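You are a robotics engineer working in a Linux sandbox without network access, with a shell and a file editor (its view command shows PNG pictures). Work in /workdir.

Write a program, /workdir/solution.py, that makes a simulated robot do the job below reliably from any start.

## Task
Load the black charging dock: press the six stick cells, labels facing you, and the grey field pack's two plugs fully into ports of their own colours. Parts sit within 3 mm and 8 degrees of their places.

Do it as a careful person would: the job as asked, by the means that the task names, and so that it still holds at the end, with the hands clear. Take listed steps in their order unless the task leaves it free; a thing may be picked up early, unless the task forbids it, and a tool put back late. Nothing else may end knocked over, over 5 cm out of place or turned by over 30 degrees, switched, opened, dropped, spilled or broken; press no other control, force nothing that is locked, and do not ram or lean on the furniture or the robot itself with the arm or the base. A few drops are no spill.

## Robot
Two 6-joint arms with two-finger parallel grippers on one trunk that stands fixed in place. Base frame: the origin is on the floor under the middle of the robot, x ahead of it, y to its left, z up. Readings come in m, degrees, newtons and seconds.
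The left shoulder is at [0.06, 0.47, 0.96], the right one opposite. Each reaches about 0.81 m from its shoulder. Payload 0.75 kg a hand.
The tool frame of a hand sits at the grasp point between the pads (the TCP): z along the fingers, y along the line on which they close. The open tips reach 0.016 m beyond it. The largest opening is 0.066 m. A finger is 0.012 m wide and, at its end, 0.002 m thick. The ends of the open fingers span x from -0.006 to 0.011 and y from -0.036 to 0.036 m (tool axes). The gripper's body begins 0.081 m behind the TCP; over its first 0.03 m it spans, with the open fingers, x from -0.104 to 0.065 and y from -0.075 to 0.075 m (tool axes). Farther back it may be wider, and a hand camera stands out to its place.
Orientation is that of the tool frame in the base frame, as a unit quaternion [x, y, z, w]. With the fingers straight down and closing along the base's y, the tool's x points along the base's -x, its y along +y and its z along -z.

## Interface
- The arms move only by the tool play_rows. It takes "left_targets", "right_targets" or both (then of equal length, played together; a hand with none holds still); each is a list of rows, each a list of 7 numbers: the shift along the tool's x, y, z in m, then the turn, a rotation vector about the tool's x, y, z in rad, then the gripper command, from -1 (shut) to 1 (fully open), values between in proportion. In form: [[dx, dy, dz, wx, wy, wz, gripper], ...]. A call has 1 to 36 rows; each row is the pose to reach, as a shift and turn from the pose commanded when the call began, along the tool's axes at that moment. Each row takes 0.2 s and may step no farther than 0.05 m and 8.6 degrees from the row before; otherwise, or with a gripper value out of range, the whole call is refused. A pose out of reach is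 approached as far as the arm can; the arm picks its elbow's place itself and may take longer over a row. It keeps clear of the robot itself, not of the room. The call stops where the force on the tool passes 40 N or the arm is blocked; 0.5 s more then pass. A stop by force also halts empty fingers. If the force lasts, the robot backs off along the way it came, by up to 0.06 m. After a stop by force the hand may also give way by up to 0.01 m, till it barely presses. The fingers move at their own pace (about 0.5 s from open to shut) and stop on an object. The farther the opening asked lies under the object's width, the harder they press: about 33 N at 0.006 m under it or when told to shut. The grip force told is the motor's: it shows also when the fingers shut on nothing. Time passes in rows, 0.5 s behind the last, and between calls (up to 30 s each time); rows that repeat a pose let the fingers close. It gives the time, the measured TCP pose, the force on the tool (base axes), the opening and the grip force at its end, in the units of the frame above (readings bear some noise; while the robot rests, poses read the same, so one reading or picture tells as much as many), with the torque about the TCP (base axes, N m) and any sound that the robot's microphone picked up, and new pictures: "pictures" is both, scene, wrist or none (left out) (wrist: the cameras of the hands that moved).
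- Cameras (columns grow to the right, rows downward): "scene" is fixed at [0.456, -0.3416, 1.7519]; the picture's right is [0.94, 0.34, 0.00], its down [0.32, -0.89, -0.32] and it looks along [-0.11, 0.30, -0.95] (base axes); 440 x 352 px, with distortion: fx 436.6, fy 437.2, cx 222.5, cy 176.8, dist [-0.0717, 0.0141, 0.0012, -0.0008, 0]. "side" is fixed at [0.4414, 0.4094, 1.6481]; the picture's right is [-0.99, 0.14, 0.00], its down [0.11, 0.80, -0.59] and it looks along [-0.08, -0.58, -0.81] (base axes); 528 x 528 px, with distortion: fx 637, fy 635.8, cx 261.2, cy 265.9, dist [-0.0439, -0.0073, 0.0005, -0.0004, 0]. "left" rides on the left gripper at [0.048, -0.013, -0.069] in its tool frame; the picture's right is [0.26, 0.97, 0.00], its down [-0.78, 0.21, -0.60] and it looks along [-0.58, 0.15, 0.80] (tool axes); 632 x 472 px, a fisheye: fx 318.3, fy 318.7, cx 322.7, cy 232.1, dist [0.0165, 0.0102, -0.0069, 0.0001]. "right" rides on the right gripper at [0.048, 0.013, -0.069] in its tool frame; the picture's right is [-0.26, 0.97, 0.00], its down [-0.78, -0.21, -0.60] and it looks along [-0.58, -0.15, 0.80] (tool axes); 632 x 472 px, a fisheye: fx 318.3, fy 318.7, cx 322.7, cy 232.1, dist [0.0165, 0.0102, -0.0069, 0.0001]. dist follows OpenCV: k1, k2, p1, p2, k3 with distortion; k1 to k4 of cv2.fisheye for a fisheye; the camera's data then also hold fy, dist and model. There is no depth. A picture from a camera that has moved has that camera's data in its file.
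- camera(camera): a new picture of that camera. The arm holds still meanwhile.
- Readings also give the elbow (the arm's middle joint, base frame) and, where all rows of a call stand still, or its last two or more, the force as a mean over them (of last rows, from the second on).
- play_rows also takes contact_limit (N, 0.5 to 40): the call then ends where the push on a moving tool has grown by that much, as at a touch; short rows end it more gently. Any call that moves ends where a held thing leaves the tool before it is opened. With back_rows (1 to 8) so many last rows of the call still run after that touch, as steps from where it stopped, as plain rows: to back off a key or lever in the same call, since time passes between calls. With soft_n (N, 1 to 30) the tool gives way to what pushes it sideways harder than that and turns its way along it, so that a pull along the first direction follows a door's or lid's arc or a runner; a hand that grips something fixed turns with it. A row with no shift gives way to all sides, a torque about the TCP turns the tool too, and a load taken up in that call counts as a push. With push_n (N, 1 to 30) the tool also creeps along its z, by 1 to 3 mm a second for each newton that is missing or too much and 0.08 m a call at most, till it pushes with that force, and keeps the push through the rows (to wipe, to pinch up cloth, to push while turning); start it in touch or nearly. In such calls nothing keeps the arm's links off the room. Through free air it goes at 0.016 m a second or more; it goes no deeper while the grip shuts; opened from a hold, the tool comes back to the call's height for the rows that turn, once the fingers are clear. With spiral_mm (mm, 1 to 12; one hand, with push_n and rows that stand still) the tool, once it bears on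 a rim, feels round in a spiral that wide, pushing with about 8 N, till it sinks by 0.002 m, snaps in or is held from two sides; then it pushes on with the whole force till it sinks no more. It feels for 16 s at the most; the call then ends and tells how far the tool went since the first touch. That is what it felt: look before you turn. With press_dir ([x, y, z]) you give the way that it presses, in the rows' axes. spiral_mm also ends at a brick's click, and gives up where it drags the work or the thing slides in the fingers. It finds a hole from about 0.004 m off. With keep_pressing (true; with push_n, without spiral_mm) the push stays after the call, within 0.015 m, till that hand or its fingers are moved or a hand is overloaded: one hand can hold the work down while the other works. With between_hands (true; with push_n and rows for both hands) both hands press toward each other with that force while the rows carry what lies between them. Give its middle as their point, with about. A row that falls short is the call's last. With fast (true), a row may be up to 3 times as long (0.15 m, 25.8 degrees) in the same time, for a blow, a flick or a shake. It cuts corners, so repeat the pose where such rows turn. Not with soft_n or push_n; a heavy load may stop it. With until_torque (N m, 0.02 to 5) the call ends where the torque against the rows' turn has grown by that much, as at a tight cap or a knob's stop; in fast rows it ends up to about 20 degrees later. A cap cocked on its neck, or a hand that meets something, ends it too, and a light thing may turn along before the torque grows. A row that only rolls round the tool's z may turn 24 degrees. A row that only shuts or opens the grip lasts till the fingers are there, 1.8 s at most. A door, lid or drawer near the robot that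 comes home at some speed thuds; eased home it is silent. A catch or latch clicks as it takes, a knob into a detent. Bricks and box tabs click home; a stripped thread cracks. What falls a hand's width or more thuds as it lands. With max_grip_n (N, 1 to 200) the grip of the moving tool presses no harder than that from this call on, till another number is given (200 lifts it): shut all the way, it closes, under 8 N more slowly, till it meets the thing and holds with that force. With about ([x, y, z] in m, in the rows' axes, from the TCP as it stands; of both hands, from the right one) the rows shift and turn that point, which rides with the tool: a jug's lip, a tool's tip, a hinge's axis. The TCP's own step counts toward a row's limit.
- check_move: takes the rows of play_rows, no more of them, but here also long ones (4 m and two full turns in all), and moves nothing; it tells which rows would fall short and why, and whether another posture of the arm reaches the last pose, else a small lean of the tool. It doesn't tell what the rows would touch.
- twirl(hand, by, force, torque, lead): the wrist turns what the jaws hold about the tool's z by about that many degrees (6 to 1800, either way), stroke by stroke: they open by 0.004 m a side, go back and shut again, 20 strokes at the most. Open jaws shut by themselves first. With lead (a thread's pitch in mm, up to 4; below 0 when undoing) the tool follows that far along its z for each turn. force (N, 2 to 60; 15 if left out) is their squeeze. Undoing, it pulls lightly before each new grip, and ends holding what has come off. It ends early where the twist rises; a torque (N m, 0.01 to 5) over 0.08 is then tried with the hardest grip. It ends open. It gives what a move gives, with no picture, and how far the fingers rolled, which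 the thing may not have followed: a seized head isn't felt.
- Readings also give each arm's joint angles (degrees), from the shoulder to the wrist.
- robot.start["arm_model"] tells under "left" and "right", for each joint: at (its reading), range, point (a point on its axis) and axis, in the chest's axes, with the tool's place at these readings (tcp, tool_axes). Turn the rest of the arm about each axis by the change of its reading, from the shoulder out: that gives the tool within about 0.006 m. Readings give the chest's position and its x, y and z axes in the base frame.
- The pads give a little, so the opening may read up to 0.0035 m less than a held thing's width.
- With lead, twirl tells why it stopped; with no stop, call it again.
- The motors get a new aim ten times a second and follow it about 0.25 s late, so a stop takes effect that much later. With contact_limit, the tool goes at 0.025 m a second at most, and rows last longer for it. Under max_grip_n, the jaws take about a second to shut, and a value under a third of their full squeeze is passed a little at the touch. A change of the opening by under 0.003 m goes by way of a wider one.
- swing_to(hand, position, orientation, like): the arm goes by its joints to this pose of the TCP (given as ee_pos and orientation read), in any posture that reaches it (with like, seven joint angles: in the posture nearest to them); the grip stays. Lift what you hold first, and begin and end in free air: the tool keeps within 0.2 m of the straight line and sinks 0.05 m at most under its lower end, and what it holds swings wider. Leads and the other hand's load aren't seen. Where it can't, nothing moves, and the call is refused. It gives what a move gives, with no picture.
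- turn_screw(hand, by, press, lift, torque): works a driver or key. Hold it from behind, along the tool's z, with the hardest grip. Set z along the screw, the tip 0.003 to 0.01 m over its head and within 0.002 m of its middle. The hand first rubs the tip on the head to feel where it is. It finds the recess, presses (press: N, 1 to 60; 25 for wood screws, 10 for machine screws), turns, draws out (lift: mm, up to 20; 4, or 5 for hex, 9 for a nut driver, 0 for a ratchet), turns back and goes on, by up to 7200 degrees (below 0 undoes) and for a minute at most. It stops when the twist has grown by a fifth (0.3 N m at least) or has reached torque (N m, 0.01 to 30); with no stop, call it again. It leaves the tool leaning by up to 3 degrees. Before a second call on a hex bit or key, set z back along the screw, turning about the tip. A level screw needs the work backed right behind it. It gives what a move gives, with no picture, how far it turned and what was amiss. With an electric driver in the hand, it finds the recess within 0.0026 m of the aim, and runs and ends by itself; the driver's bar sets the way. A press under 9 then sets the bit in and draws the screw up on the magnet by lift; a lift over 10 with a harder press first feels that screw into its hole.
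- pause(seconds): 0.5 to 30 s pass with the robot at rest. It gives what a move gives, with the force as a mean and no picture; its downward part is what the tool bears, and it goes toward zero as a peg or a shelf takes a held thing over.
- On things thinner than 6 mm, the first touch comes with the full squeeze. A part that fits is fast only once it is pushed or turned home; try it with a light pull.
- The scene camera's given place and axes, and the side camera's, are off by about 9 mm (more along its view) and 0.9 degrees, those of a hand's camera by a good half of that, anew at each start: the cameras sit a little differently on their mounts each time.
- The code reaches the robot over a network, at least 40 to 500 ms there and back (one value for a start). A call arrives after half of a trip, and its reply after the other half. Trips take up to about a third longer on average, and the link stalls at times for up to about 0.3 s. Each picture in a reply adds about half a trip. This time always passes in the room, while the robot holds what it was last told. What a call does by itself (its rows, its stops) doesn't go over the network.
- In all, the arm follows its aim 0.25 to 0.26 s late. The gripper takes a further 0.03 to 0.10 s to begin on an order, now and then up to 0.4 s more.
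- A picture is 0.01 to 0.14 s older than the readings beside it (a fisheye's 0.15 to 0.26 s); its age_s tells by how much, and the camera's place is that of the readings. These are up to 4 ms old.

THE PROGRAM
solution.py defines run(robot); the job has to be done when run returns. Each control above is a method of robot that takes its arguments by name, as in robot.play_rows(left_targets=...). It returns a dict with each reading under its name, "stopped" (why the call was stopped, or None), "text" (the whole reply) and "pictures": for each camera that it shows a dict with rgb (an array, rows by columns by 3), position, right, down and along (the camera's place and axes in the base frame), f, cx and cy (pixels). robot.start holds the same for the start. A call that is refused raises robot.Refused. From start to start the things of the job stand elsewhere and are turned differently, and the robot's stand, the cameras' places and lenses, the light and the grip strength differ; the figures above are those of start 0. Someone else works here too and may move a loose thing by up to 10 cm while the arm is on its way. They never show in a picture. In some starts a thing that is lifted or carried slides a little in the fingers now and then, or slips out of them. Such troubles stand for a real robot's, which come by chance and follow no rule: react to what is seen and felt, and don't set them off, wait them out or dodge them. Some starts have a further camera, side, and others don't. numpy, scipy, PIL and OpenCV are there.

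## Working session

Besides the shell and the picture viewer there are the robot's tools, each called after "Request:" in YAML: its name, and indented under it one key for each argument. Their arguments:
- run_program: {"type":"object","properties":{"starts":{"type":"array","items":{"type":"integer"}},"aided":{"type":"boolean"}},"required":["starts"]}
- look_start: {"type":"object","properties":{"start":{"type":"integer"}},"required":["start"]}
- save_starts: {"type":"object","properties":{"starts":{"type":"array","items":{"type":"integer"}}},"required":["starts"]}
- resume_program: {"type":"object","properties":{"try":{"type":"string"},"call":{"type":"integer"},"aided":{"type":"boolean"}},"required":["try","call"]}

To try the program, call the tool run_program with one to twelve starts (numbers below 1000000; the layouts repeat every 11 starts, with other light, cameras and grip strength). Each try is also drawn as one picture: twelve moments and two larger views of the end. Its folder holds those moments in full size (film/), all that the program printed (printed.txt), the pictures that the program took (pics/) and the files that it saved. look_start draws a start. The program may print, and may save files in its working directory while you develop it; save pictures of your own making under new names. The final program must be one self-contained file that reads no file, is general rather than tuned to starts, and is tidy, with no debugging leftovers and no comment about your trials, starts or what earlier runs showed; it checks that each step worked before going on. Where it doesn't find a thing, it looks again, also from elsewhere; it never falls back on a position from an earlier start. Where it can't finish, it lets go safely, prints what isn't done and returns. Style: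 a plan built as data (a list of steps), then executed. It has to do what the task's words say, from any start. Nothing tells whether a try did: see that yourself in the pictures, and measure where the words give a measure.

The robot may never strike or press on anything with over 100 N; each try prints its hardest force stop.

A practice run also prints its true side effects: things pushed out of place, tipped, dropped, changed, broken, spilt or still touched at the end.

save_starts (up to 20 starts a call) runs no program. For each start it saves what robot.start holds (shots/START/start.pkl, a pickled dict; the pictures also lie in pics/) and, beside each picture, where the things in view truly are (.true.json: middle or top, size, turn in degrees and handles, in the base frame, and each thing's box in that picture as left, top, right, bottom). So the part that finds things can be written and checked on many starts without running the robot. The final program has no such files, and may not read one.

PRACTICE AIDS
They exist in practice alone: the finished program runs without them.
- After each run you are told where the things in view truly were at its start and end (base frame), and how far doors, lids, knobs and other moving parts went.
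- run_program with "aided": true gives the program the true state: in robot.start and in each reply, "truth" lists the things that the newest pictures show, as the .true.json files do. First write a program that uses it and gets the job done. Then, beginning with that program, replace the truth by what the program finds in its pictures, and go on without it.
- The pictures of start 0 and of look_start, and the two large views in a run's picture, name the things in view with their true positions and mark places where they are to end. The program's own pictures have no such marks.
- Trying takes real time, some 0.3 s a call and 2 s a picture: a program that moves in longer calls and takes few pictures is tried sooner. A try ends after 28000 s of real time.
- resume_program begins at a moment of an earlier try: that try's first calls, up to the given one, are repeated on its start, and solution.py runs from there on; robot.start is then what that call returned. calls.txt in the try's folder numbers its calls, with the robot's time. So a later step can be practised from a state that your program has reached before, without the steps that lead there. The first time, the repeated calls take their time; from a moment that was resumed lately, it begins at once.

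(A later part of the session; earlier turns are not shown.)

```bash
cd /workdir && cat src/s4_bench.py src/s5_survey.py
```

```text
# ---------------------------------------------------------------- what is known of the bench

class Part:
    """A cell or a plug.  Held, grasp is its pose in the hand camera's frame; else pose is its place."""

    def __init__(self, kind, pose=None, site=None, turn=0):
        self.kind, self.pose, self.site, self.turn, self.grasp = kind, pose, site, turn, None
        self.edges, self.box, self.pinches = SHAPES[kind]

    def racked(self):
        return self.site is not None and self.site.on_rack

    def docked(self):
        return self.site is not None and not self.site.on_rack


class Bench:
    """The two hands, the dock, the rack and the loose parts."""

    DOCK_EDGES, RACK_EDGES = dock_edges(), rack_edges()
    # Beside and behind the work area other things stand, so the hands keep high there.
    UNSEEN = [block((-170, -700, 0), (600, -135, 155)), block((110, -700, 0), (600, 900, 155))]

    def __init__(self, robot):
        self.robot, self.calibration = robot, Calibration()
        self.hands = [Hand(robot, name, self.calibration) for name in ('right', 'left')]
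        self.cells, self.plugs, self.sites, self.views = [], [], [], []
        self.rack_found, self.busy = False, None

    def rack(self):
        return level(*self.calibration.state[Calibration.RACK])

    def seat(self, site, turn):
        return (self.rack() if site.on_rack else np.eye(4)) @ shift(*site.place) @ spin(Z, turn)

    def standing(self):
        return [part for part in self.cells + self.plugs if part.pose is not None and part.grasp is None]

    def boxes(self, but=None):
        fixed = [DOCK, SOCKET] + [RACK.moved(self.rack())] * self.rack_found
        return fixed + [part.box.moved(part.pose) for part in self.standing() if part is not but]

    def unhidden(self, view, edges, pose, boxes):
        points = carry(pose, edges[:, POINT])
        hidden = np.zeros(len(edges), bool)
        for box in boxes:
            hidden |= box.entry(view.pose[:3, 3], points) < 1
        return edges[~hidden]

    def lock(self, hand, view):
        """Fit a hand's picture to the dock and the rack, and learn from it; False if it fails."""
        self.calibration.loosen(hand.name, np.abs(view.q - hand.looked).max())
        hand.looked = view.q
        guess = view.pose = hand.tool(view.q) @ hand.mount()

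        def measure(state):
            return np.r_[untwist(inverse(guess) @ hand.tool(view.q, state) @ hand.mount(state)), state[Calibration.RACK]]

        parts = [part.box.grown(1).moved(part.pose) for part in self.standing()]
        targets = [Target(view, self.unhidden(view, self.DOCK_EDGES, np.eye(4), parts + [SOCKET.grown(-1.5)]),
                          lambda x: inverse(guess @ twist(x[:6])))]
        if self.rack_found:
            targets.append(Target(view, self.unhidden(view, self.RACK_EDGES, self.rack(), parts + [DOCK]),
                                  lambda x: inverse(guess @ twist(x[:6])) @ level(*x[6:])))
            for cell in self.cells:
                if cell.racked():
                    seat = inverse(self.rack()) @ cell.pose
                    others = [box.grown(0.5) for box in self.boxes(but=cell)]
                    targets.append(Target(view, self.unhidden(view, cell.edges, cell.pose, others)[::2],
                                          lambda x, seat=seat: inverse(guess @ twist(x[:6])) @ level(*x[6:]) @ seat))
        mean, spread = self.calibration.expect(measure)
        result = track(targets, mean, spread)
        if result.hits.sum() < 0.5 * result.sought.sum():
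            score, place = find(view, dock_probes(), (0, 0, 0), (70, 70), (-24, -12, 0, 12, 24))
            start = np.r_[untwist(inverse(level(*place) @ guess) @ guess), mean[6:]]
            result = track(targets, mean, spread, start, 3.5, 4, 0.3 * spread)
        view.result, view.targets = result, targets
        if result.hits.sum() < max(30, 0.5 * result.sought.sum()):
            return False
        before = self.rack()
        self.calibration.absorb(measure, result)
        for part in self.standing():
            if part.racked():
                part.pose = self.rack() @ inverse(before) @ part.pose
        view.pose = guess @ twist(result.state[:6])
        return True

    def fit_fingers(self, hand, views):
        """Find how the camera sits on its hand from the open fingers' outline."""
        view = views[0].copy()
        view.image, view.mask = np.max([v.image for v in views], 0), view.rim

        def measure(state):
            return state[Calibration.MOUNT[hand.name]]

        target = Target(view, finger_edges(hand.width), lambda x: inverse(hand.built_camera @ twist(x)))
        result = track([target], *self.calibration.expect(measure), scale=3.0, count=4)
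        view.result, view.targets = result, [target]
        hand.finger_view = view
        if result.hits[0] < 0.45 * result.sought[0]:
            return False
        self.calibration.absorb(measure, result)
        return True

    def viewpoint(self, hand, target, heading, lean, distance):
        """A reachable tool pose that sees a point as nearly as asked, and how far off that is."""
        options = grid([0, -15, 15, -30, 30, -50, 50, -75, 75, -105, 105], [0, 10, -10, 20, -20, 30], [1, 1.2, 1.5, 1.9, 2.4, 3])
        costs = np.abs(options[:, 0]) / 30 + np.abs(options[:, 1]) / 15 + 3 * np.log(options[:, 2])
        for cost, turn, more, farther in sorted(zip(costs, *options.T)):
            sight = tilted(heading + turn, lean + more)
            pose = sight @ spin(Y, 20)
            pose[:3, 3] = target - distance * farther * sight[:3, 2] - pose[:3, :3] @ hand.mount()[:3, 3]
            if lean + more < 72 and hand.slack(pose) > 8 and self.clearance(hand, pose) > 25:
                return cost, pose
        return np.inf, None

    def clearance(self, hand, pose, opening=None, load=None, but=None):
        """The least distance from a hand at a tool pose, and from its load, to anything else."""
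        points = hand_points(round(max(hand.width, hand.opening) if opening is None else opening))
        if hand.part and opening is None:
            load, but = hand.part.box.moved(hand.mount() @ hand.part.grasp), hand.part
        points = carry(pose, points if load is None else np.vstack([points, load.skin(4)]))
        return min(points[:, 2].min(), *gaps(points, self.boxes(but) + self.UNSEEN))

    def travel(self, hand, pose):
        """Lift by the shoulder as far as needed, move over and come down to a pose."""
        if self.busy not in (None, hand):
            self.park(self.busy)
        self.busy = hand
        ends = hand.q, hand.joints(pose)
        wanted = min(22, *(self.clearance(hand, hand.tool(q)) - 1.5 for q in ends))
        for height in (0, 90, 120, 150, 180, 220, 270):
            first, last = (hand.raised(q, height) for q in ends)
            count = int(np.abs(last - first).max() / 0.04) + 2
            if all(self.clearance(hand, hand.tool(q)) >= wanted for q in np.linspace(first, last, count)):
                break
        if not hand.in_step:
            hand.go([hand.raised(first, 170)])
            hand.swing(hand.q - hand.SAG)
        above = hand.raised(last, pose[2, 3] + 8)
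        if not hand.go([first, first, above, above, ends[1]]):
            raise Setback(f'the {hand.name} arm was stopped: {hand.reply["stopped"]}')

    def park(self, hand):
        side = np.sign(hand.linkage.shoulder[1])
        rest = shift(*hand.linkage.shoulder + (215, -50 * side, 190)) @ tilted(0, 0)
        rest = inverse(level(*self.calibration.state[Calibration.BENCH])) @ rest
        if np.linalg.norm((rest - hand.tool())[:3, 3]) > 50:
            self.travel(hand, rest)
        self.busy = None

    def look(self, hand):
        """Take a picture with a hand's camera, follow its load and lock on to the bench."""
        view = hand.picture()
        hand.cover_fingers(view)
        view.holds = bool(hand.part) and self.follow_load(hand, view)
        view.locked = self.lock(hand, view)
        return view

    def follow_load(self, hand, view):
        part = hand.part
        pinch = shift(*carry(inverse(hand.mount() @ part.grasp), PAD))
        target = Target(view, part.edges, lambda x: part.grasp @ pinch @ twist(x) @ inverse(pinch))
        result = track([target], np.zeros(6), np.diag([0.04, 0.04, 0.04, 1.0, 1.0, 1.5]), count=2)
        view.load = (part.edges, target.place(result.state), result, view.mask.copy())
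        found = result.hits[0] > 0.55 * result.sought[0]
        if found:
            part.grasp = target.place(result.state)
        view.cover(carry(part.grasp, part.box.skin(12)))
        return found

    def refit(self, part, views, pose, spread):
        """Fit a standing part near a pose: the pose found and the share of its edges that agree."""
        boxes = [box.grown(0.3) for box in self.boxes(but=part)]
        middle = shift(0, 0, part.box.high[2] / 2)
        targets = [Target(view, self.unhidden(view, part.edges, pose, boxes),
                          lambda x, view=view: inverse(view.pose) @ pose @ middle @ twist(x) @ inverse(middle))
                   for view in views]
        result = track(targets, np.zeros(6), np.diag(spread), count=2)
        print('    refit', part.kind, result.hits, result.sought, np.degrees(result.state[:3]), result.state[3:])
        return pose @ middle @ twist(result.state) @ inverse(middle), result.hits.sum() / max(result.sought.sum(), 12)


# ---------------------------------------------------------------- survey

BENCH_REGION = (500, -50, 870), (250, 400)      # middle and half size of where the dock is sought
SURVEY_SIGHTS = [((-50, 90, 0), 0, 15, 290), ((-90, 170, 20), -10, 40, 240),
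                 ((-100, 60, 20), 35, 45, 220), ((-100, 110, 20), -35, 45, 220)]


def find_dock(bench):
    """Seek the dock with the room's cameras, then with the hands' cameras."""
    def views():
        for camera in bench.robot.start['pictures']:
            if camera not in ('left', 'right'):
                yield View(bench.robot.camera(camera=camera)['pictures'][camera])
        for hand, y in itertools.product(bench.hands, (200, 50)):
            side = np.sign(hand.linkage.shoulder[1])
            hand.go([hand.linkage.joints(shift(400, side * y, 1150) @ tilted(0, 10))])
            yield View(bench.robot.camera(camera=hand.name)['pictures'][hand.name])
            bench.park(hand)

    bench.calibration.state[Calibration.BENCH] = *BENCH_REGION[0], 0
    for hand in bench.hands:
        hand.go([hand.raised(hand.q, 260)])
        bench.park(hand)
    for view in views():
        score, place = find(view, dock_probes(), *BENCH_REGION, [0])
        if score > 0.6:
            bench.calibration.state[Calibration.BENCH] = place
            return
    raise Setback('the dock was not found')


def find_rack(bench, views):
    finds = []
    for view in views:
        view = view.copy()
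        view.mask = view.mask.copy()
        view.cover(carry(inverse(view.pose), DOCK.skin(25)))
        finds.append(find(view, rack_probes(), (-100, 0, 0), (180, 250), [0], 2.0))
    score, place = max(finds, key=lambda found: found[0])
    if score > 0.6:
        bench.calibration.state[Calibration.RACK], bench.rack_found = place, True


def survey(bench, hand):
    """Look at the bench from several sides to calibrate a hand."""
    views = []
    for target, heading, lean, distance in SURVEY_SIGHTS:
        _, pose = bench.viewpoint(hand, np.array(target), heading, lean, distance)
        if pose is not None:
            bench.travel(hand, pose)
            views.append(hand.picture())
    print('fingers', bench.fit_fingers(hand, views), bench.calibration.state[Calibration.MOUNT[hand.name]])
    locked = []
    for view in views:
        hand.cover_fingers(view)
        if bench.lock(hand, view):
            locked.append(view)
    if not bench.rack_found:
        find_rack(bench, locked)
        for view in locked:
            bench.lock(hand, view)
    bench.views += locked


def chroma(colours, colour):
    return colours @ HUE[colour] / (colours[..., 3] + 12)


def read_ports(bench):
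    """List the dock's cell ports by the colours of their pads."""
    for i in range(6):
        points = grid((-5.5, 5.5), i * PORT_PITCH + np.arange(-6, 7, 3), [DECK])
        colours = np.vstack([sample(view.image, view.project(points)[view.shows(view.project(points))])
                             for view in bench.views])
        colour = max(HUE, key=lambda name: np.median(chroma(colours, name)))
        bench.sites.append(Site(f'{colour} port {i + 1}', False, (0, i * PORT_PITCH, DECK - 6.4), (colour,), (0,), 6.4, 6.4))


def read_cell(bench, views, seat):
    """The colour and turn of a cell at a seat, and how clearly they beat the next best; None if empty."""
    blinds = [block((-6, -6, 0), (6, 6, 68)).moved(bench.rack() @ shift(0, i * SLOT_PITCH, SLOT_FLOOR)) for i in range(6)]
    blinds = [box for box in blinds + bench.boxes() if box.distance(carry(seat, [(0, 0, 40)]))[0] > 5]
    scores, total = dict.fromkeys(itertools.product(HUE, (0, 90, 180, 270)), 0.0), 1.0
    for view in views:
        eye = view.pose[:3, 3]
        across = unit(np.cross(seat[:3, 3] - eye, Z))
        points = seat[:3, 3] + grid(np.arange(-7, 7.1), np.arange(22, 67, 2)) @ np.array([across, Z])
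        free = view.shows(view.project(points))
        for box in blinds:
            free &= np.isinf(box.entry(eye, points)) if box.high[2] > 60 else box.entry(eye, points) > 1
        if free.sum() < 60:
            continue
        points, weight = points[free], min(1.0, (150 / np.linalg.norm(eye - seat[:3, 3])) ** 2)
        colours = sample(view.image, view.project(points))
        total += weight * len(points)
        for colour, turn in scores:
            pose = seat @ spin(Z, turn)
            share = CELL.grown(-0.3).moved(pose).entry(eye, points)
            x, y, z = carry(inverse(pose), eye + np.minimum(share, 2)[:, None] * (points - eye)).T
            plain = np.isfinite(share) & ~((x < -2.9) & (np.abs(y) < 4.5) & (z > 29.6) & (z < 61.5))
            strength = chroma(colours, colour)
            middle = max(0.55 * np.percentile(strength, 90), 0.25)
            scores[colour, turn] += weight * np.clip(3 * (strength[plain] / middle - 1), -1, 1).sum()
    (colour, turn), second = sorted(scores, key=scores.get, reverse=True)[:2]
    print('    cell', colour, turn, round(scores[colour, turn] / total, 3), second, round(scores[second] / total, 3), int(total))
    return colour, turn, (scores[colour, turn] - scores[second]) / total, scores[colour, turn] / total


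def read_rack(bench):
    """List the cells in the rack, taking closer looks where a label is in doubt."""
    for i in range(6):
        place = (0, i * SLOT_PITCH, SLOT_FLOOR)
        for heading in (40, -40, 0, None):
            seat = bench.rack() @ shift(*place)
            colour, turn, margin, strength = read_cell(bench, bench.views, seat)
            if margin > 0.035 or heading is None:
                break
            view = glance(bench, carry(seat, (0, 0, 45)), heading, 50, 150)
            bench.views += [view] if view and view.locked else []
        turns = (turn % 180, turn % 180 + 180) if strength > 0.03 else ()
        bench.sites.append(Site(f'slot {i + 1}', True, place, tuple(HUE), turns, DECK - SLOT_FLOOR, DECK - SLOT_FLOOR - 7))
        if turns:
            bench.cells.append(Part(colour, bench.seat(bench.sites[-1], turn), bench.sites[-1], turn))


def glance(bench, target, heading, lean, distance):
    """Look at a point with the free hand that can best do so."""
    offers = [(*bench.viewpoint(hand, target, heading, lean, distance), hand) for hand in bench.hands if not hand.part]
    _, pose, hand = min(offers, key=lambda offer: offer[0] + 0.7 * (offer[2] is not bench.busy))
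    if pose is None:
        return None
    bench.travel(hand, pose)
    return bench.look(hand)
```

```bash
cd /workdir && cat src/s7_planner.py src/s8_steps.py dev/x2.py dev/hooks.py dev/lib.py dev/sv.py dev/m1.py
```

```text
# ---------------------------------------------------------------- planning the moves

Grasp = namedtuple('Grasp', 'tool width cost')      # tool is the tool's pose in the part's frame
Move = namedtuple('Move', 'part hand grasp site turn')
BACK_OFF = 30           # a hand comes and goes along its fingers from so far
WIDE, NARROW = 10, 4    # how much wider than a part the fingers are to take it and to leave it


def grasps(part):
    for (height, tilts), side in itertools.product(part.pinches, (0, 90, 180, 270)):
        width = 2 * part.box.high[0 if side % 180 else 1]
        for tilt in tilts:
            yield Grasp(shift(0, 0, height) @ tilted(side, tilt) @ shift(*-PAD), width,
                        (abs(tilt - 42) / 40) ** 2 + 0.1 * (side != 0))


class Planner:
    """Finds the cheapest moves that bring parts to their ports, by way of the rack where needed."""

    def __init__(self, bench, parts, shunned=()):
        self.bench, self.parts, self.shunned = bench, parts, shunned
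        kinds = {part.kind for part in parts}
        self.spots = [(site, turn) for site in bench.sites if kinds & set(site.takes) for turn in site.turns]
        self.poses = [bench.seat(*spot) for spot in self.spots]
        self.start = []
        for part in parts:
            if part.site is None:
                self.spots.append((None, len(self.spots)))
                self.poses.append(part.pose)
            self.start.append(len(self.spots) - 1 if part.site is None else self.spots.index((part.site, part.turn)))
        bulk = {part.kind: part.box for part in parts}
        self.bodies = [next(bulk[kind] for kind in site.takes if kind in bulk) if site else parts[self.start.index(i)].box
                       for i, (site, _) in enumerate(self.spots)]
        self.fixed = [DOCK, SOCKET, RACK.moved(bench.rack())] + bench.UNSEEN + [
            part.box.moved(part.pose) for part in bench.standing() if part not in parts]
        self.grasps = {part.kind: list(grasps(part)) for part in parts}
        self.room, self.stance, self.offers = map(functools.lru_cache(None), (self.room, self.stance, self.offers))

    def room(self, kind, spot, index, opening):
        """The cost of a grasp's nearness to fixed things, and to a part at each other spot."""
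        grasp = self.grasps[kind][index]
        tool, points = self.poses[spot] @ grasp.tool, hand_points(round(grasp.width + opening))
        points = np.vstack([carry(tool @ shift(0, 0, -back), points) for back in (0, BACK_OFF / 2, BACK_OFF)])
        fixed = min(points[:, 2].min(), *gaps(points, self.fixed, 10))
        if fixed < 2:
            return np.inf, None
        others = gaps(points, [box.moved(pose) for box, pose in zip(self.bodies, self.poses)], 8)
        others[[site is not None and site == self.spots[spot][0] for site, _ in self.spots]] = 8
        others[spot] = 8
        return 0.05 * max(0, 8 - fixed), np.where(others < 0.5, np.inf, 0.03 * (8 - others))

    def stance(self, kind, spot, index, hand):
        """The cost of an arm's strain at a grasp."""
        tool = self.poses[spot] @ self.grasps[kind][index].tool
        slack = min(hand.slack(pose) for pose in (tool, tool @ shift(0, 0, -BACK_OFF), shift(0, 0, 30) @ tool))
        return np.inf if slack < 9 else (max(0, 28 - slack) / 20) ** 2

    def offers(self, kind, source, goal):
        """The ways to move a part between two spots: cost, cost per occupied spot, hand and grasp."""
        found = []
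        for hand, (index, grasp) in itertools.product(self.bench.hands, enumerate(self.grasps[kind])):
            cost = 1 + grasp.cost + self.stance(kind, source, index, hand) + self.stance(kind, goal, index, hand)
            if cost < np.inf:
                (take, near_source), (leave, near_goal) = self.room(kind, source, index, WIDE), self.room(kind, goal, index, NARROW)
                if take + leave < np.inf:
                    found.append((cost + take + leave, near_source + near_goal, hand, grasp))
        return found

    def solve(self):
        def left(state):
            return sum(self.spots[spot][0] is None or self.spots[spot][0].on_rack for spot in state)

        order, closed, best = itertools.count(), set(), (np.inf, [])
        queue = [(0, next(order), 0, tuple(self.start), [])]
        while queue and len(closed) < 4000:
            _, _, cost, state, moves = heapq.heappop(queue)
            if state in closed:
                continue
            closed.add(state)
            if left(state) < best[0]:
                best = left(state), moves
            if not left(state):
                break
            taken = {self.spots[spot][0] for spot in state}
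            for i, (part, source) in enumerate(zip(self.parts, state)):
                if not left([source]):
                    continue
                rest = list(state[:i] + state[i + 1:])
                for goal, (site, turn) in enumerate(self.spots):
                    if site is None or part.kind not in site.takes or site in taken:
                        continue
                    ways = [(price + near[rest].sum(), hand, grasp) for price, near, hand, grasp in self.offers(part.kind, source, goal)]
                    price, hand, grasp = min(ways, key=lambda way: way[0], default=(np.inf, None, None))
                    if price < np.inf:
                        price += 0.5 * site.on_rack + 0.05 * bool(moves and moves[-1].hand is not hand)
                        after = (*state[:i], goal, *state[i + 1:])
                        heapq.heappush(queue, (cost + price + 1.4 * left(after), next(order), cost + price, after,
                                               moves + [Move(part, hand, grasp, site, turn)]))
        print('plan', len(closed), round(cost, 2))
        return best[1]


# ---------------------------------------------------------------- taking and inserting

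SHOULDER = np.radians([0, 1, 0, 0, 0, 0])


def take(bench, part, hand, grasp):
    """Grasp a part and lift it clear."""
    hand.opening = grasp.width + WIDE
    bench.travel(hand, part.pose @ grasp.tool @ shift(0, 0, -BACK_OFF))
    view = bench.look(hand)
    pose, share = bench.refit(part, [view], part.pose, [0.02, 0.02, 0.04, 0.6, 0.6, 0.4])
    if share < 0.5:
        raise Setback(f'the {part.kind} part is not where it was')
    part.pose = pose
    tool = part.pose @ grasp.tool
    hand.glide([tool @ shift(0, 0, -12), shift(0, 0, 2) @ tool])
    hand.play([hand.aim + SHOULDER * np.degrees(hand.steer(PAD, carry(tool, PAD), 2))] * 2)
    print('    grasp error', untwist(inverse(tool) @ hand.tool())[3:])
    hand.grip(0)
    print('    width', hand.width)
    if not grasp.width - 3.5 < hand.width < grasp.width + 2:
        raise Setback(f'the fingers missed the {part.kind} part')
    rise = 15 + (part.site.clear if part.site else 15)
    hand.part, part.grasp, part.site = part, inverse(hand.tool() @ hand.mount()) @ part.pose, None
    hand.glide([shift(0, 0, rise) @ hand.tool()])
    if not bench.look(hand).holds:
        raise Setback(f'the {part.kind} part is not seen in the hand')


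def height_over(hand, seat):
    return carry(inverse(seat), hand.load()[:3, 3])[2]


def enter(bench, hand, site, seat):
    """Bring the held part's nose into a hole, with no more than a light touch."""
    for attempt in range(8):
        mouth = hand.joints(hand.carrying_to(seat @ shift(0, 0, site.catch)))
        floor = hand.tool(mouth)[2, 3] - site.catch + site.clear
        hand.go([hand.raised(mouth, floor + 14)] * 2 + [hand.raised(mouth, floor + 3.5)], 5.0)
        if not bench.look(hand).holds:
            raise Setback(f'the {hand.part.kind} part is not seen in the hand')
        nose = carry(hand.mount() @ hand.part.grasp, (0, 0, 0))
        way = np.degrees(hand.steer(nose, carry(seat, (0, 0, site.catch)) + DEV_OFFSET))
        hand.play([hand.aim + SHOULDER * (way + 0.75)] * 3, 1.5)
        print('    enter', attempt, carry(inverse(seat), hand.load()[:3, 3]), site.catch, np.degrees(hand.q - hand.aim))
        if height_over(hand, seat) < site.catch - 1.3:
            return
    raise Setback(f'the {hand.part.kind} part found no way into {site.name}')


def press(bench, hand, site, seat):
    """Push the held part down to its seat, keeping the hand over the hole."""
    for _ in range(30):
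        if hand.heard or height_over(hand, seat) < 1.0 or (hand.aim - hand.q)[1] > np.radians(6):
            break
        upright = hand.joints(hand.carrying_to(seat @ shift(0, 0, height_over(hand, seat))))
        hand.play([hand.aim + 0.3 * SHOULDER + 0.4 * (upright - hand.q) * (SHOULDER == 0)])
        print('    press', carry(inverse(seat), hand.load()[:3, 3]), np.degrees(hand.q - hand.aim))


def let_go(bench, hand, seat):
    """Ease the push, stand the held part upright, open the fingers and draw back."""
    part = hand.part
    hand.play([hand.q - hand.SAG + 0.8 * SHOULDER] * 2)
    pinch = carry(inverse(hand.mount() @ part.grasp), PAD)
    hand.steer(PAD, carry(seat, pinch), 2)
    hand.grip(hand.width + NARROW + 0.5)
    hand.part, part.grasp, part.pose = None, None, seat
    hand.glide([hand.tool() @ shift(0, 0, -BACK_OFF)])


def insert(bench, hand, site, turn):
    part, seat = hand.part, bench.seat(site, turn)
    bench.travel(hand, hand.carrying_to(seat @ shift(0, 0, site.clear + 22)))
    bench.look(hand)
    seat = bench.seat(site, turn)
    enter(bench, hand, site, seat)
    press(bench, hand, site, seat)
    let_go(bench, hand, seat)
    part.site, part.turn = site, turn
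    part.pose, share = bench.refit(part, [bench.look(hand)], seat, [0.04, 0.04, 0.04, 1, 1, 2])
    print('    seated', part.kind, site.name, round(share, 2), untwist(inverse(seat) @ part.pose)[3:], round(lean_of(part.pose), 1))


def transfer(bench, move):
    take(bench, move.part, move.hand, move.grasp)
    insert(bench, move.hand, move.site, move.turn)


DEV_OFFSET = np.zeros(3)


def run(robot):
    bench = Bench(robot)
    find_dock(bench)
    for hand in bench.hands:
        survey(bench, hand)
    read_ports(bench); read_rack(bench)
    print([s.name for s in bench.sites], [(c.kind, c.turn) for c in bench.cells])
    plan = Planner(bench, bench.cells).solve()
    for m in plan:
        t = m.grasp.tool
        print('MOVE', bench.cells.index(m.part), m.hand.name, 'side', round(np.degrees(np.arctan2(t[1, 2], t[0, 2]))), 'tilt', round(180 - lean_of(t)), m.site.name, m.turn)
    try:
        for m in plan:
            DEV['tag'] = m.site.name; print('== ', m.part.kind, m.site.name)
            transfer(bench, m)
    except Setback as e:
        print('SETBACK', e)
        return
    T = {t['name']: t for n, tr in DEV['truths'] for t in tr}
    c0 = [t['centre'] for t in robot.start['truth'] if t['name'] == 'stick cell'] + [t['centre'] for n, tr in DEV['truths'][:25] for t in tr if t['name'] == 'stick cell']
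    O = np.array([c0[0][0] * 1000 + 136, min(c[1] for c in c0) * 1000 + 14, 868.]); DEV['O'] = O
    bench.UNSEEN = bench.UNSEEN + [block((-400, 190, 0), (110, 500, 45))]
    for h in bench.hands: h.opening = 66
    for name in ('field pack plug', 'balance plug'):
        p = np.array(T[name]['centre']) * 1000 - O; DEV['tag'] = name
        for heading, lean, d in ((0, 15, 200), (0, 50, 150), (-70, 50, 150), (70, 50, 150)):
            if name == 'balance plug' and np.linalg.norm(np.subtract(T[name]['centre'], T['field pack plug']['centre'])) < 0.06: heading, lean = heading - 35 if lean > 20 else -130, 45
            glance(bench, p, heading, lean, d)
    for h in bench.hands[::-1]: bench.park(h)


# ================= development hooks (not part of the final program)
import pickle, time as _time
np.set_printoptions(precision=2, suppress=True, linewidth=200)
DEV = dict(views=[], moves=[], n=0, tag='')
def _pack(view):
    return dict(png=cv2.imencode('.png', view.image[..., :3].astype(np.uint8))[1], lens=view.lens, pose=view.pose.copy(),
                mask=cv2.imencode('.png', view.mask)[1], q=getattr(view, 'q', None))
_lock = Bench.lock
def _lock_hook(self, hand, view):
    ok = _lock(self, hand, view)
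    r = view.result
    e = dict(_pack(view), tag=DEV['tag'], hand=hand.name, ok=ok, call=getattr(view, 'call', -1), width=hand.width, mount=hand.mount(), state=self.calibration.state.copy(),
             items=[(t.edges.astype(np.float32), t.place(r.state)) for t in view.targets], aim=hand.aim.copy(), rack=self.rack())
    s = ''
    if hasattr(view, 'load'):
        e['load'] = view.load[0].astype(np.float32), view.load[1]
        s = f' load {view.load[2].hits}/{view.load[2].sought} {np.degrees(view.load[2].state[:3])}{view.load[2].state[3:]} at {untwist(view.pose @ view.load[1])[3:]}'
    print(f'  [v{len(DEV["views"])} c{e["call"]}] {hand.name} lock {ok} {r.hits.sum()}/{r.sought.sum()} {np.degrees(r.state[:3])}{r.state[3:6]}' + s)
    DEV['views'].append(e)
    return ok
Bench.lock = _lock_hook
_picture = Hand.picture
def _picture_hook(self):
    v = _picture(self); v.call = DEV['n']; return v
Hand.picture = _picture_hook
_play = Hand.play
def _play_hook(self, aims, pace=28.0, **o):
    q0, a0 = self.q.copy(), self.aim.copy()
    ok = _play(self, aims, pace, **o)
    DEV['moves'].append(dict(hand=self.name, q0=q0, aim0=a0, q=self.q.copy(), aim=self.aim.copy(), way=self.way.copy(), tag=DEV['tag'], ok=ok, n=DEV['n'], in_step=self.in_step))
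    return ok
Hand.play = _play_hook
class _Robot:
    def __init__(s, robot): s._r = robot
    def __getattr__(s, k):
        a = getattr(s._r, k)
        if not callable(a) or k == 'Refused': return a
        def call(**kw):
            DEV['n'] += 1
            r = a(**kw)
            extra = [l for l in r['text'].split('\n') if not l.startswith(('time_s', 'left', 'right', 'chest', 'taken', 'truth', 'pictures'))] if k != 'camera' else []
            if r.get('stopped') or extra: print(f'  !! c{DEV["n"]} {k}', r.get('stopped'), [x[:200] for x in extra])
            if r.get('truth'): DEV['truth'] = r['truth']; DEV.setdefault('truths', []).append((DEV['n'], r['truth']))
            return r
        return call
_run = run
def run(robot):
    t = _time.process_time()
    try:
        _run(_Robot(robot))
    finally:
        print('calls', DEV['n'], 'views', len(DEV['views']), 'cpu', round(_time.process_time() - t))
        pickle.dump(DEV, open('log.pkl', 'wb'))
import sys,glob,pickle,json,os
sys.path.insert(0,'/workdir')
from mont import mont
def _src(upto=99):
    return [f for f in sorted(glob.glob('/workdir/src/s*.py'))]
for _f in _src(): exec(compile(open(_f).read(),_f,'exec'))
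np.set_printoptions(precision=2,suppress=True,linewidth=200)
def bgr(v): return np.ascontiguousarray(np.clip(v.image[...,2::-1],0,255).astype(np.uint8))
def overlay(view,items,sc=1,crop=None,gamma=1.0,mask=False):
    im=bgr(view)
    if gamma!=1: im=(255*(im/255.)**gamma).astype(np.uint8)
    x0,y0,x1,y1=crop or (0,0,im.shape[1],im.shape[0])
    if mask: cv2.drawContours(im,cv2.findContours(view.mask,cv2.RETR_LIST,1)[0],-1,(255,0,255),1)
    im=cv2.getRectSubPix(im,(x1-x0,y1-y0),((x0+x1-1)/2,(y0+y1-1)/2))
    im=cv2.resize(im,None,fx=sc,fy=sc,interpolation=cv2.INTER_CUBIC)
    for k,(edges,pose) in enumerate(items):
        _,px,_=view.visible(edges,pose)
        for p in px: cv2.circle(im,tuple(np.round((p-(x0,y0)+.5)*sc-.5).astype(int)),1 if sc>1.5 else 0,((0,255,0),(255,0,255),(0,255,255))[k%3],-1)
    return im
def around(view,P,r):
    c=view.pixels(P); return (int(c[0]-r),int(c[1]-r),int(c[0]+r),int(c[1]+r))
"""sv.py RUN cols scale idx[:x0,y0,x1,y1]... -> v/a.png  (idx suffix r = raw)"""
exec(open('/workdir/dev/lib.py').read())
def unpack(e):
    v=View(dict(e['lens'],rgb=cv2.imdecode(e['png'],1))); v.pose=e['pose']; v.mask=cv2.imdecode(e['mask'],0); v.q=e['q']; return v
def loadrun(r): return pickle.load(open(glob.glob(f'/workdir/runs/{r}*/log.pkl')[0] if not os.path.exists(r) else r+'/log.pkl','rb'))
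if __name__=='__main__':
    D=loadrun(sys.argv[1]); ims=[];lab=[]
    for a in sys.argv[4:]:
        t=a.split(':'); raw=t[0].endswith('r'); i=int(t[0].rstrip('r')); e=D['views'][i]; v=unpack(e); crop=tuple(map(int,t[1].split(','))) if len(t)>1 else None
        it=[] if raw else e['items']
        im=overlay(v,[(np.vstack([moved_edges(T,E.astype(float)) for E,T in it]),np.eye(4))] if it else [],float(sys.argv[3]),crop,.75,not raw)
        if 'load' in e and not raw:
            v.mask=v.rim; i2=overlay(v,[(e['load'][0][:0],np.eye(4)),(e['load'][0].astype(float),e['load'][1])],float(sys.argv[3]),crop,.75); m=(i2==(255,0,255)).all(2); im[m]=(0,255,255)
        ims.append(im); lab.append(f"{i} {e['hand']} {e['tag']}")
    mont(ims,int(sys.argv[2]),'/workdir/v/a.png',lab)
exec(open('/workdir/dev/lib.py').read())
g,out=pickle.load(open('v/ba1.pkl','rb'))
A=pickle.load(open('runs/004_start0/log.pkl','rb'))
ORG=np.array([435+136,-190+14,868.])
def mk(e):
    v=View(e['pic']); w=e['read'][e['hand']+'_width']*1e3
    for s in(-1,1): v.cover(carry(inverse(hand_camera(e['hand'])),finger_points(w,s,8)))
    return v
def bundle(V,keys,edges_of,radii,prior=3.):
    for r in radii:
        x0=np.array([G[k] for k in keys]); n=len(keys)
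        E=[edges_of(v) for v in V]; dE=[]
        for k in keys:
            G[k]+=1e-4; dE.append([(edges_of(v)[:,:3]-e[:,:3])/1e-4 if len(edges_of(v))==len(e) else 0*e[:,:3] for v,e in zip(V,E)]); G[k]-=1e-4
        N=n+6*len(V); H=np.zeros((N,N)); b=np.zeros(N); es=[]
        for j,v in enumerate(V):
            view,T=v[0],v[1]; P,f,nn,_=view.match(E[j],T,r); idx=[np.where((E[j][:,:3]==p).all(1))[0][0] for p in P]
            res=lambda P,T:((view.pixels(carry(T,P))-f)*nn).sum(1)
            e=res(P,T); J=np.zeros((len(e),N))
            for i in range(n): J[:,i]=(res(P+dE[i][j][idx]*.01,T)-e)/.01
            for i in range(6): J[:,n+6*j+i]=(res(P,T@twist(np.eye(6)[i]*1e-5))-e)/1e-5
            W=1/((.2*r)**2+e*e); H+=J.T@(J*W[:,None]); b+=J.T@(W*e); es.append(e)
            sl=slice(n+6*j,n+6*j+6); H[sl,sl]+=np.diag(1/np.array([.03]*3+[2]*3)**2)
        H[:n,:n]+=np.eye(n)*prior
        d=-np.linalg.solve(H,b)
        for i,k in enumerate(keys): G[k]+=d[i]
        for j,v in enumerate(V): v[1]=v[1]@twist(d[n+6*j:n+6*j+6])
    print('med',np.median(np.abs(np.concatenate(es))),{k:round(float(G[k]),2) for k in keys})
if __name__=='__main__':
    V=[]
    for e,R,t in out:
        if 'pic' in e and e['tag'] in 'f g h i r s t w'.split() and any(np.array_equal(e['pic']['rgb'],a['pic']['rgb']) for a in A):
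            V.append([mk(e),inverse(frame(R,t*1e3-ORG)),e['tag']])
    print([v[2] for v in V])
    bundle(V,'sy sw st sh sk sx'.split(),lambda v:dock_edges(),[8]*6+[5]*5+[3]*5+[2]*5)
    mont([overlay(v[0],[(dock_edges(),v[1])],4,around(v[0],carry(v[1],(0,150,30)),55)) for v in V[:8]],4,'v/a.png')
```

```bash
cd /workdir && ls runs; tail -60 runs/007_start1/printed.txt | cut -c1-260
```

```text
002_start2
003_start0
004_start0
005_start12
005_start2
005_start4
005_start7
006_start4
007_start1
007_start3
    grasp error [1.07 0.32 0.55]
    width 5.8
  [v30 c152] left lock True 228/232 [ 0.05  0.09 -0.01][-0.31 -0.    0.11] load [41]/[59] [-1.69 -0.77 -0.28][ 0.31  0.   -0.28] at [-133.87  145.02   40.4 ]
  [v31 c154] left lock True 94/110 [ 0.15 -0.17  0.02][-0.77  0.48 -0.01] load [44]/[59] [ 0.43  0.13 -0.6 ][ 0.07 -0.19  0.03] at [-0.83 73.02 43.89]
  [v32 c156] left lock True 100/120 [-0.02  0.06  0.06][-0.    0.4   0.16] load [43]/[59] [-0.03  0.15  0.8 ][ 0.21 -0.17 -0.11] at [ 0.14 71.18 26.26]
    enter 0 [ 0.55 -0.55  4.83] 6.4 [ 0.04 -0.    0.17  0.19 -0.09 -0.13]
    press [ 0.13 -0.72  3.95] [-0.01 -0.22  0.4   0.1  -0.34 -0.04]
    press [ 0.13 -0.61  3.74] [-0.07 -0.52  0.61  0.14 -0.62 -0.18]
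    press [ 0.25 -1.1   3.19] [-0.02 -0.44  0.32 -0.16 -0.44 -0.  ]
    press [ 0.23 -1.08  2.64] [ 0.01 -0.69  0.35 -0.4  -0.52  0.01]
  !! c166 play_rows None ['heard: snap']
    press [ 0.3  -0.66 -0.37] [ 0.07 -0.59  0.07 -0.53 -0.36  0.06]
  [v33 c172] left lock True 159/182 [ 0.06 -0.07  0.02][-0.59  0.96 -0.06]
    refit blue [47] [59] [2.13 0.02 1.8 ] [-0.09  0.49  0.46]
    seated blue blue port 4 0.8 [-0.12  1.75  0.48] 2.1
==  red red port 6
  [v34 c175] left lock True 190/213 [-0.13  0.16  0.03][ 0.92 -0.55  1.21]
    refit red [37] [40] [ 0.22 -0.18 -0.4 ] [ 0.04 -0.2  -0.12]
    grasp error [-0.15 -0.27  0.26]
    width 5.8
  [v35 c182] left lock True 264/288 [-0.03  0.07 -0.06][-0.12  0.23 -0.04] load [45]/[59] [-0.14 -0.74 -0.67][-0.5   0.22 -0.99] at [-136.01  113.89   38.19]
  [v36 c185] left lock True 151/176 [ 0.06 -0.06  0.1 ][-0.87  1.29 -0.22] load [42]/[58] [-0.5   0.15 -0.65][ 0.09  0.12 -0.22] at [ -0.25 118.79  45.7 ]
  [v37 c187] left lock True 152/177 [0.02 0.05 0.05][-0.18  0.26 -0.05] load [44]/[59] [ 0.7  -0.03  0.15][-0.05 -0.2   0.08] at [  1.45 121.8   25.08]
    enter 0 [ 0.11 -0.43  5.31] 6.4 [ 0.06 -0.02  0.21  0.18 -0.01  0.17]
  [v38 c194] left lock True 156/177 [ 0.04  0.02 -0.  ][-0.22  0.33 -0.09] load [42]/[59] [1.09 0.18 0.06][ 0.07 -0.45  0.02] at [ -0.15 121.11  24.02]
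    enter 1 [ 0.28 -1.08  6.16] 6.4 [ 0.03 -0.    0.35 -0.09  0.13  0.16]
  [v39 c201] left lock True 152/178 [-0.08 -0.02  0.02][-0.12  0.48  0.12] load [49]/[58] [-1.29  0.21 -0.87][ 0.09  0.15 -0.24] at [  0.48 119.17  25.82]
    enter 2 [-0.09 -0.3   4.67] 6.4 [-0.06  0.18 -0.12  0.23  0.35 -0.34]
    press [-0.06 -0.75  3.35] [ 0.03 -0.17 -0.07 -0.28  0.32 -0.13]
  !! c208 play_rows None ['heard: snap']
    press [-0.15 -0.43  0.49] [ 0.09 -0.25 -0.28 -0.41  0.52 -0.06]
  [v40 c214] left lock True 165/194 [-0.04  0.   -0.  ][-0.3   0.74 -0.02]
    refit red [50] [60] [-0.16  0.82 -0.13] [ 0.31  0.04 -0.31]
    seated red red port 6 0.83 [-0.18 -0.05 -0.31] 0.8
==  red slot 2
  [v41 c216] left lock True 179/185 [-0.08  0.08 -0.09][ 0.49 -0.15  0.5 ]
    refit red [28] [37] [-0.02 -0.01 -1.04] [ 0.12 -0.08 -0.12]
    grasp error [-0.06  0.64 -0.31]
    width 5.7
  [v42 c223] left lock True 134/141 [-0.05  0.02 -0.02][-0.39  0.18 -0.06] load [41]/[58] [ 1.47 -0.28 -0.83][-0.69  0.15 -0.5 ] at [-135.33   80.34   38.63]
  [v43 c226] left lock True 238/264 [0.04 0.05 0.12][ 0.34 -0.51  0.84] load [51]/[58] [-0.35  0.26 -0.29][-0.02  0.27 -0.33] at [-137.07   18.69   41.42]
  [v44 c228] left lock True 151/170 [0.03 0.06 0.02][ 0.19 -0.29  0.27] load [48]/[58] [-0.26 -0.04 -0.31][-0.03  0.2  -0.02] at [-137.28   16.27   23.64]
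    enter 0 [-0.73  0.86 12.68] 12.3 [ 0.01 -0.22  0.21  0.02  0.01  0.09]
  [v45 c235] left lock True 162/189 [-0.05 -0.04  0.03][-0.02 -0.18  0.04] load [48]/[58] [ 0.13  0.1  -0.2 ][-0.06  0.19 -0.19] at [-136.83   14.92   26.04]
    enter 1 [-0.56  0.02  7.7 ] 12.3 [ 0.01  0.2   0.33 -0.08 -0.14 -0.03]
    press [-0.8  -0.09  3.88] [-0.06  0.15  0.4   0.17 -0.15 -0.22]
    press [-0.63 -0.17 -0.34] [-0.11  0.32  0.07  0.22  0.08 -0.05]
  [v46 c248] left lock True 164/184 [-0.    0.02  0.04][0.12 0.29 0.17]
    refit red [30] [30] [0.21 1.01 0.25] [-0.04  0.05 -0.07]
    seated red slot 2 1.0 [-0.64  0.18 -0.07] 1.0
==  blue blue port 5
  [v47 c251] left lock True 145/153 [-0.15  0.13 -0.12][0.14 0.31 0.38]
    refit blue [34] [40] [ 0.03 -0.1   0.19] [ 0.08 -0.06 -0.07]
    grasp error [ 0.44  1.25 -0.3 ]
    width 5.8999999999999995
  [v48 c258] left lock True 112/116 [-0.03  0.03  0.01][-0.07  0.07  0.02] load [43]/[58] [-1.42  0.44 -0.99][ 0.76  0.01 -0.27] at [-135.34   48.76   37.53]
  [v49 c260] left lock True 108/119 [ 0.03 -0.1  -0.04][-0.56  0.26 -0.02] load [36]/[60] [-1.16  0.41  1.86][-2.36 -0.54 -0.42] at [-3.51 94.72 42.06]
  [v50 c262] left lock True 119/131 [-0.   -0.02 -0.01][-0.42  0.16  0.27] load [18]/[60] [-1.59  1.6   0.5 ][-1.52 -0.58  1.3 ] at [-1.11 92.11 31.48]
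SETBACK the blue part is not seen in the hand
calls 262 views 51 cpu 51
```

```bash
cd /workdir && python3 dev/sv.py 007_start1 2 1.4 47 48 49 50 && echo ok
```

```text
ok
```

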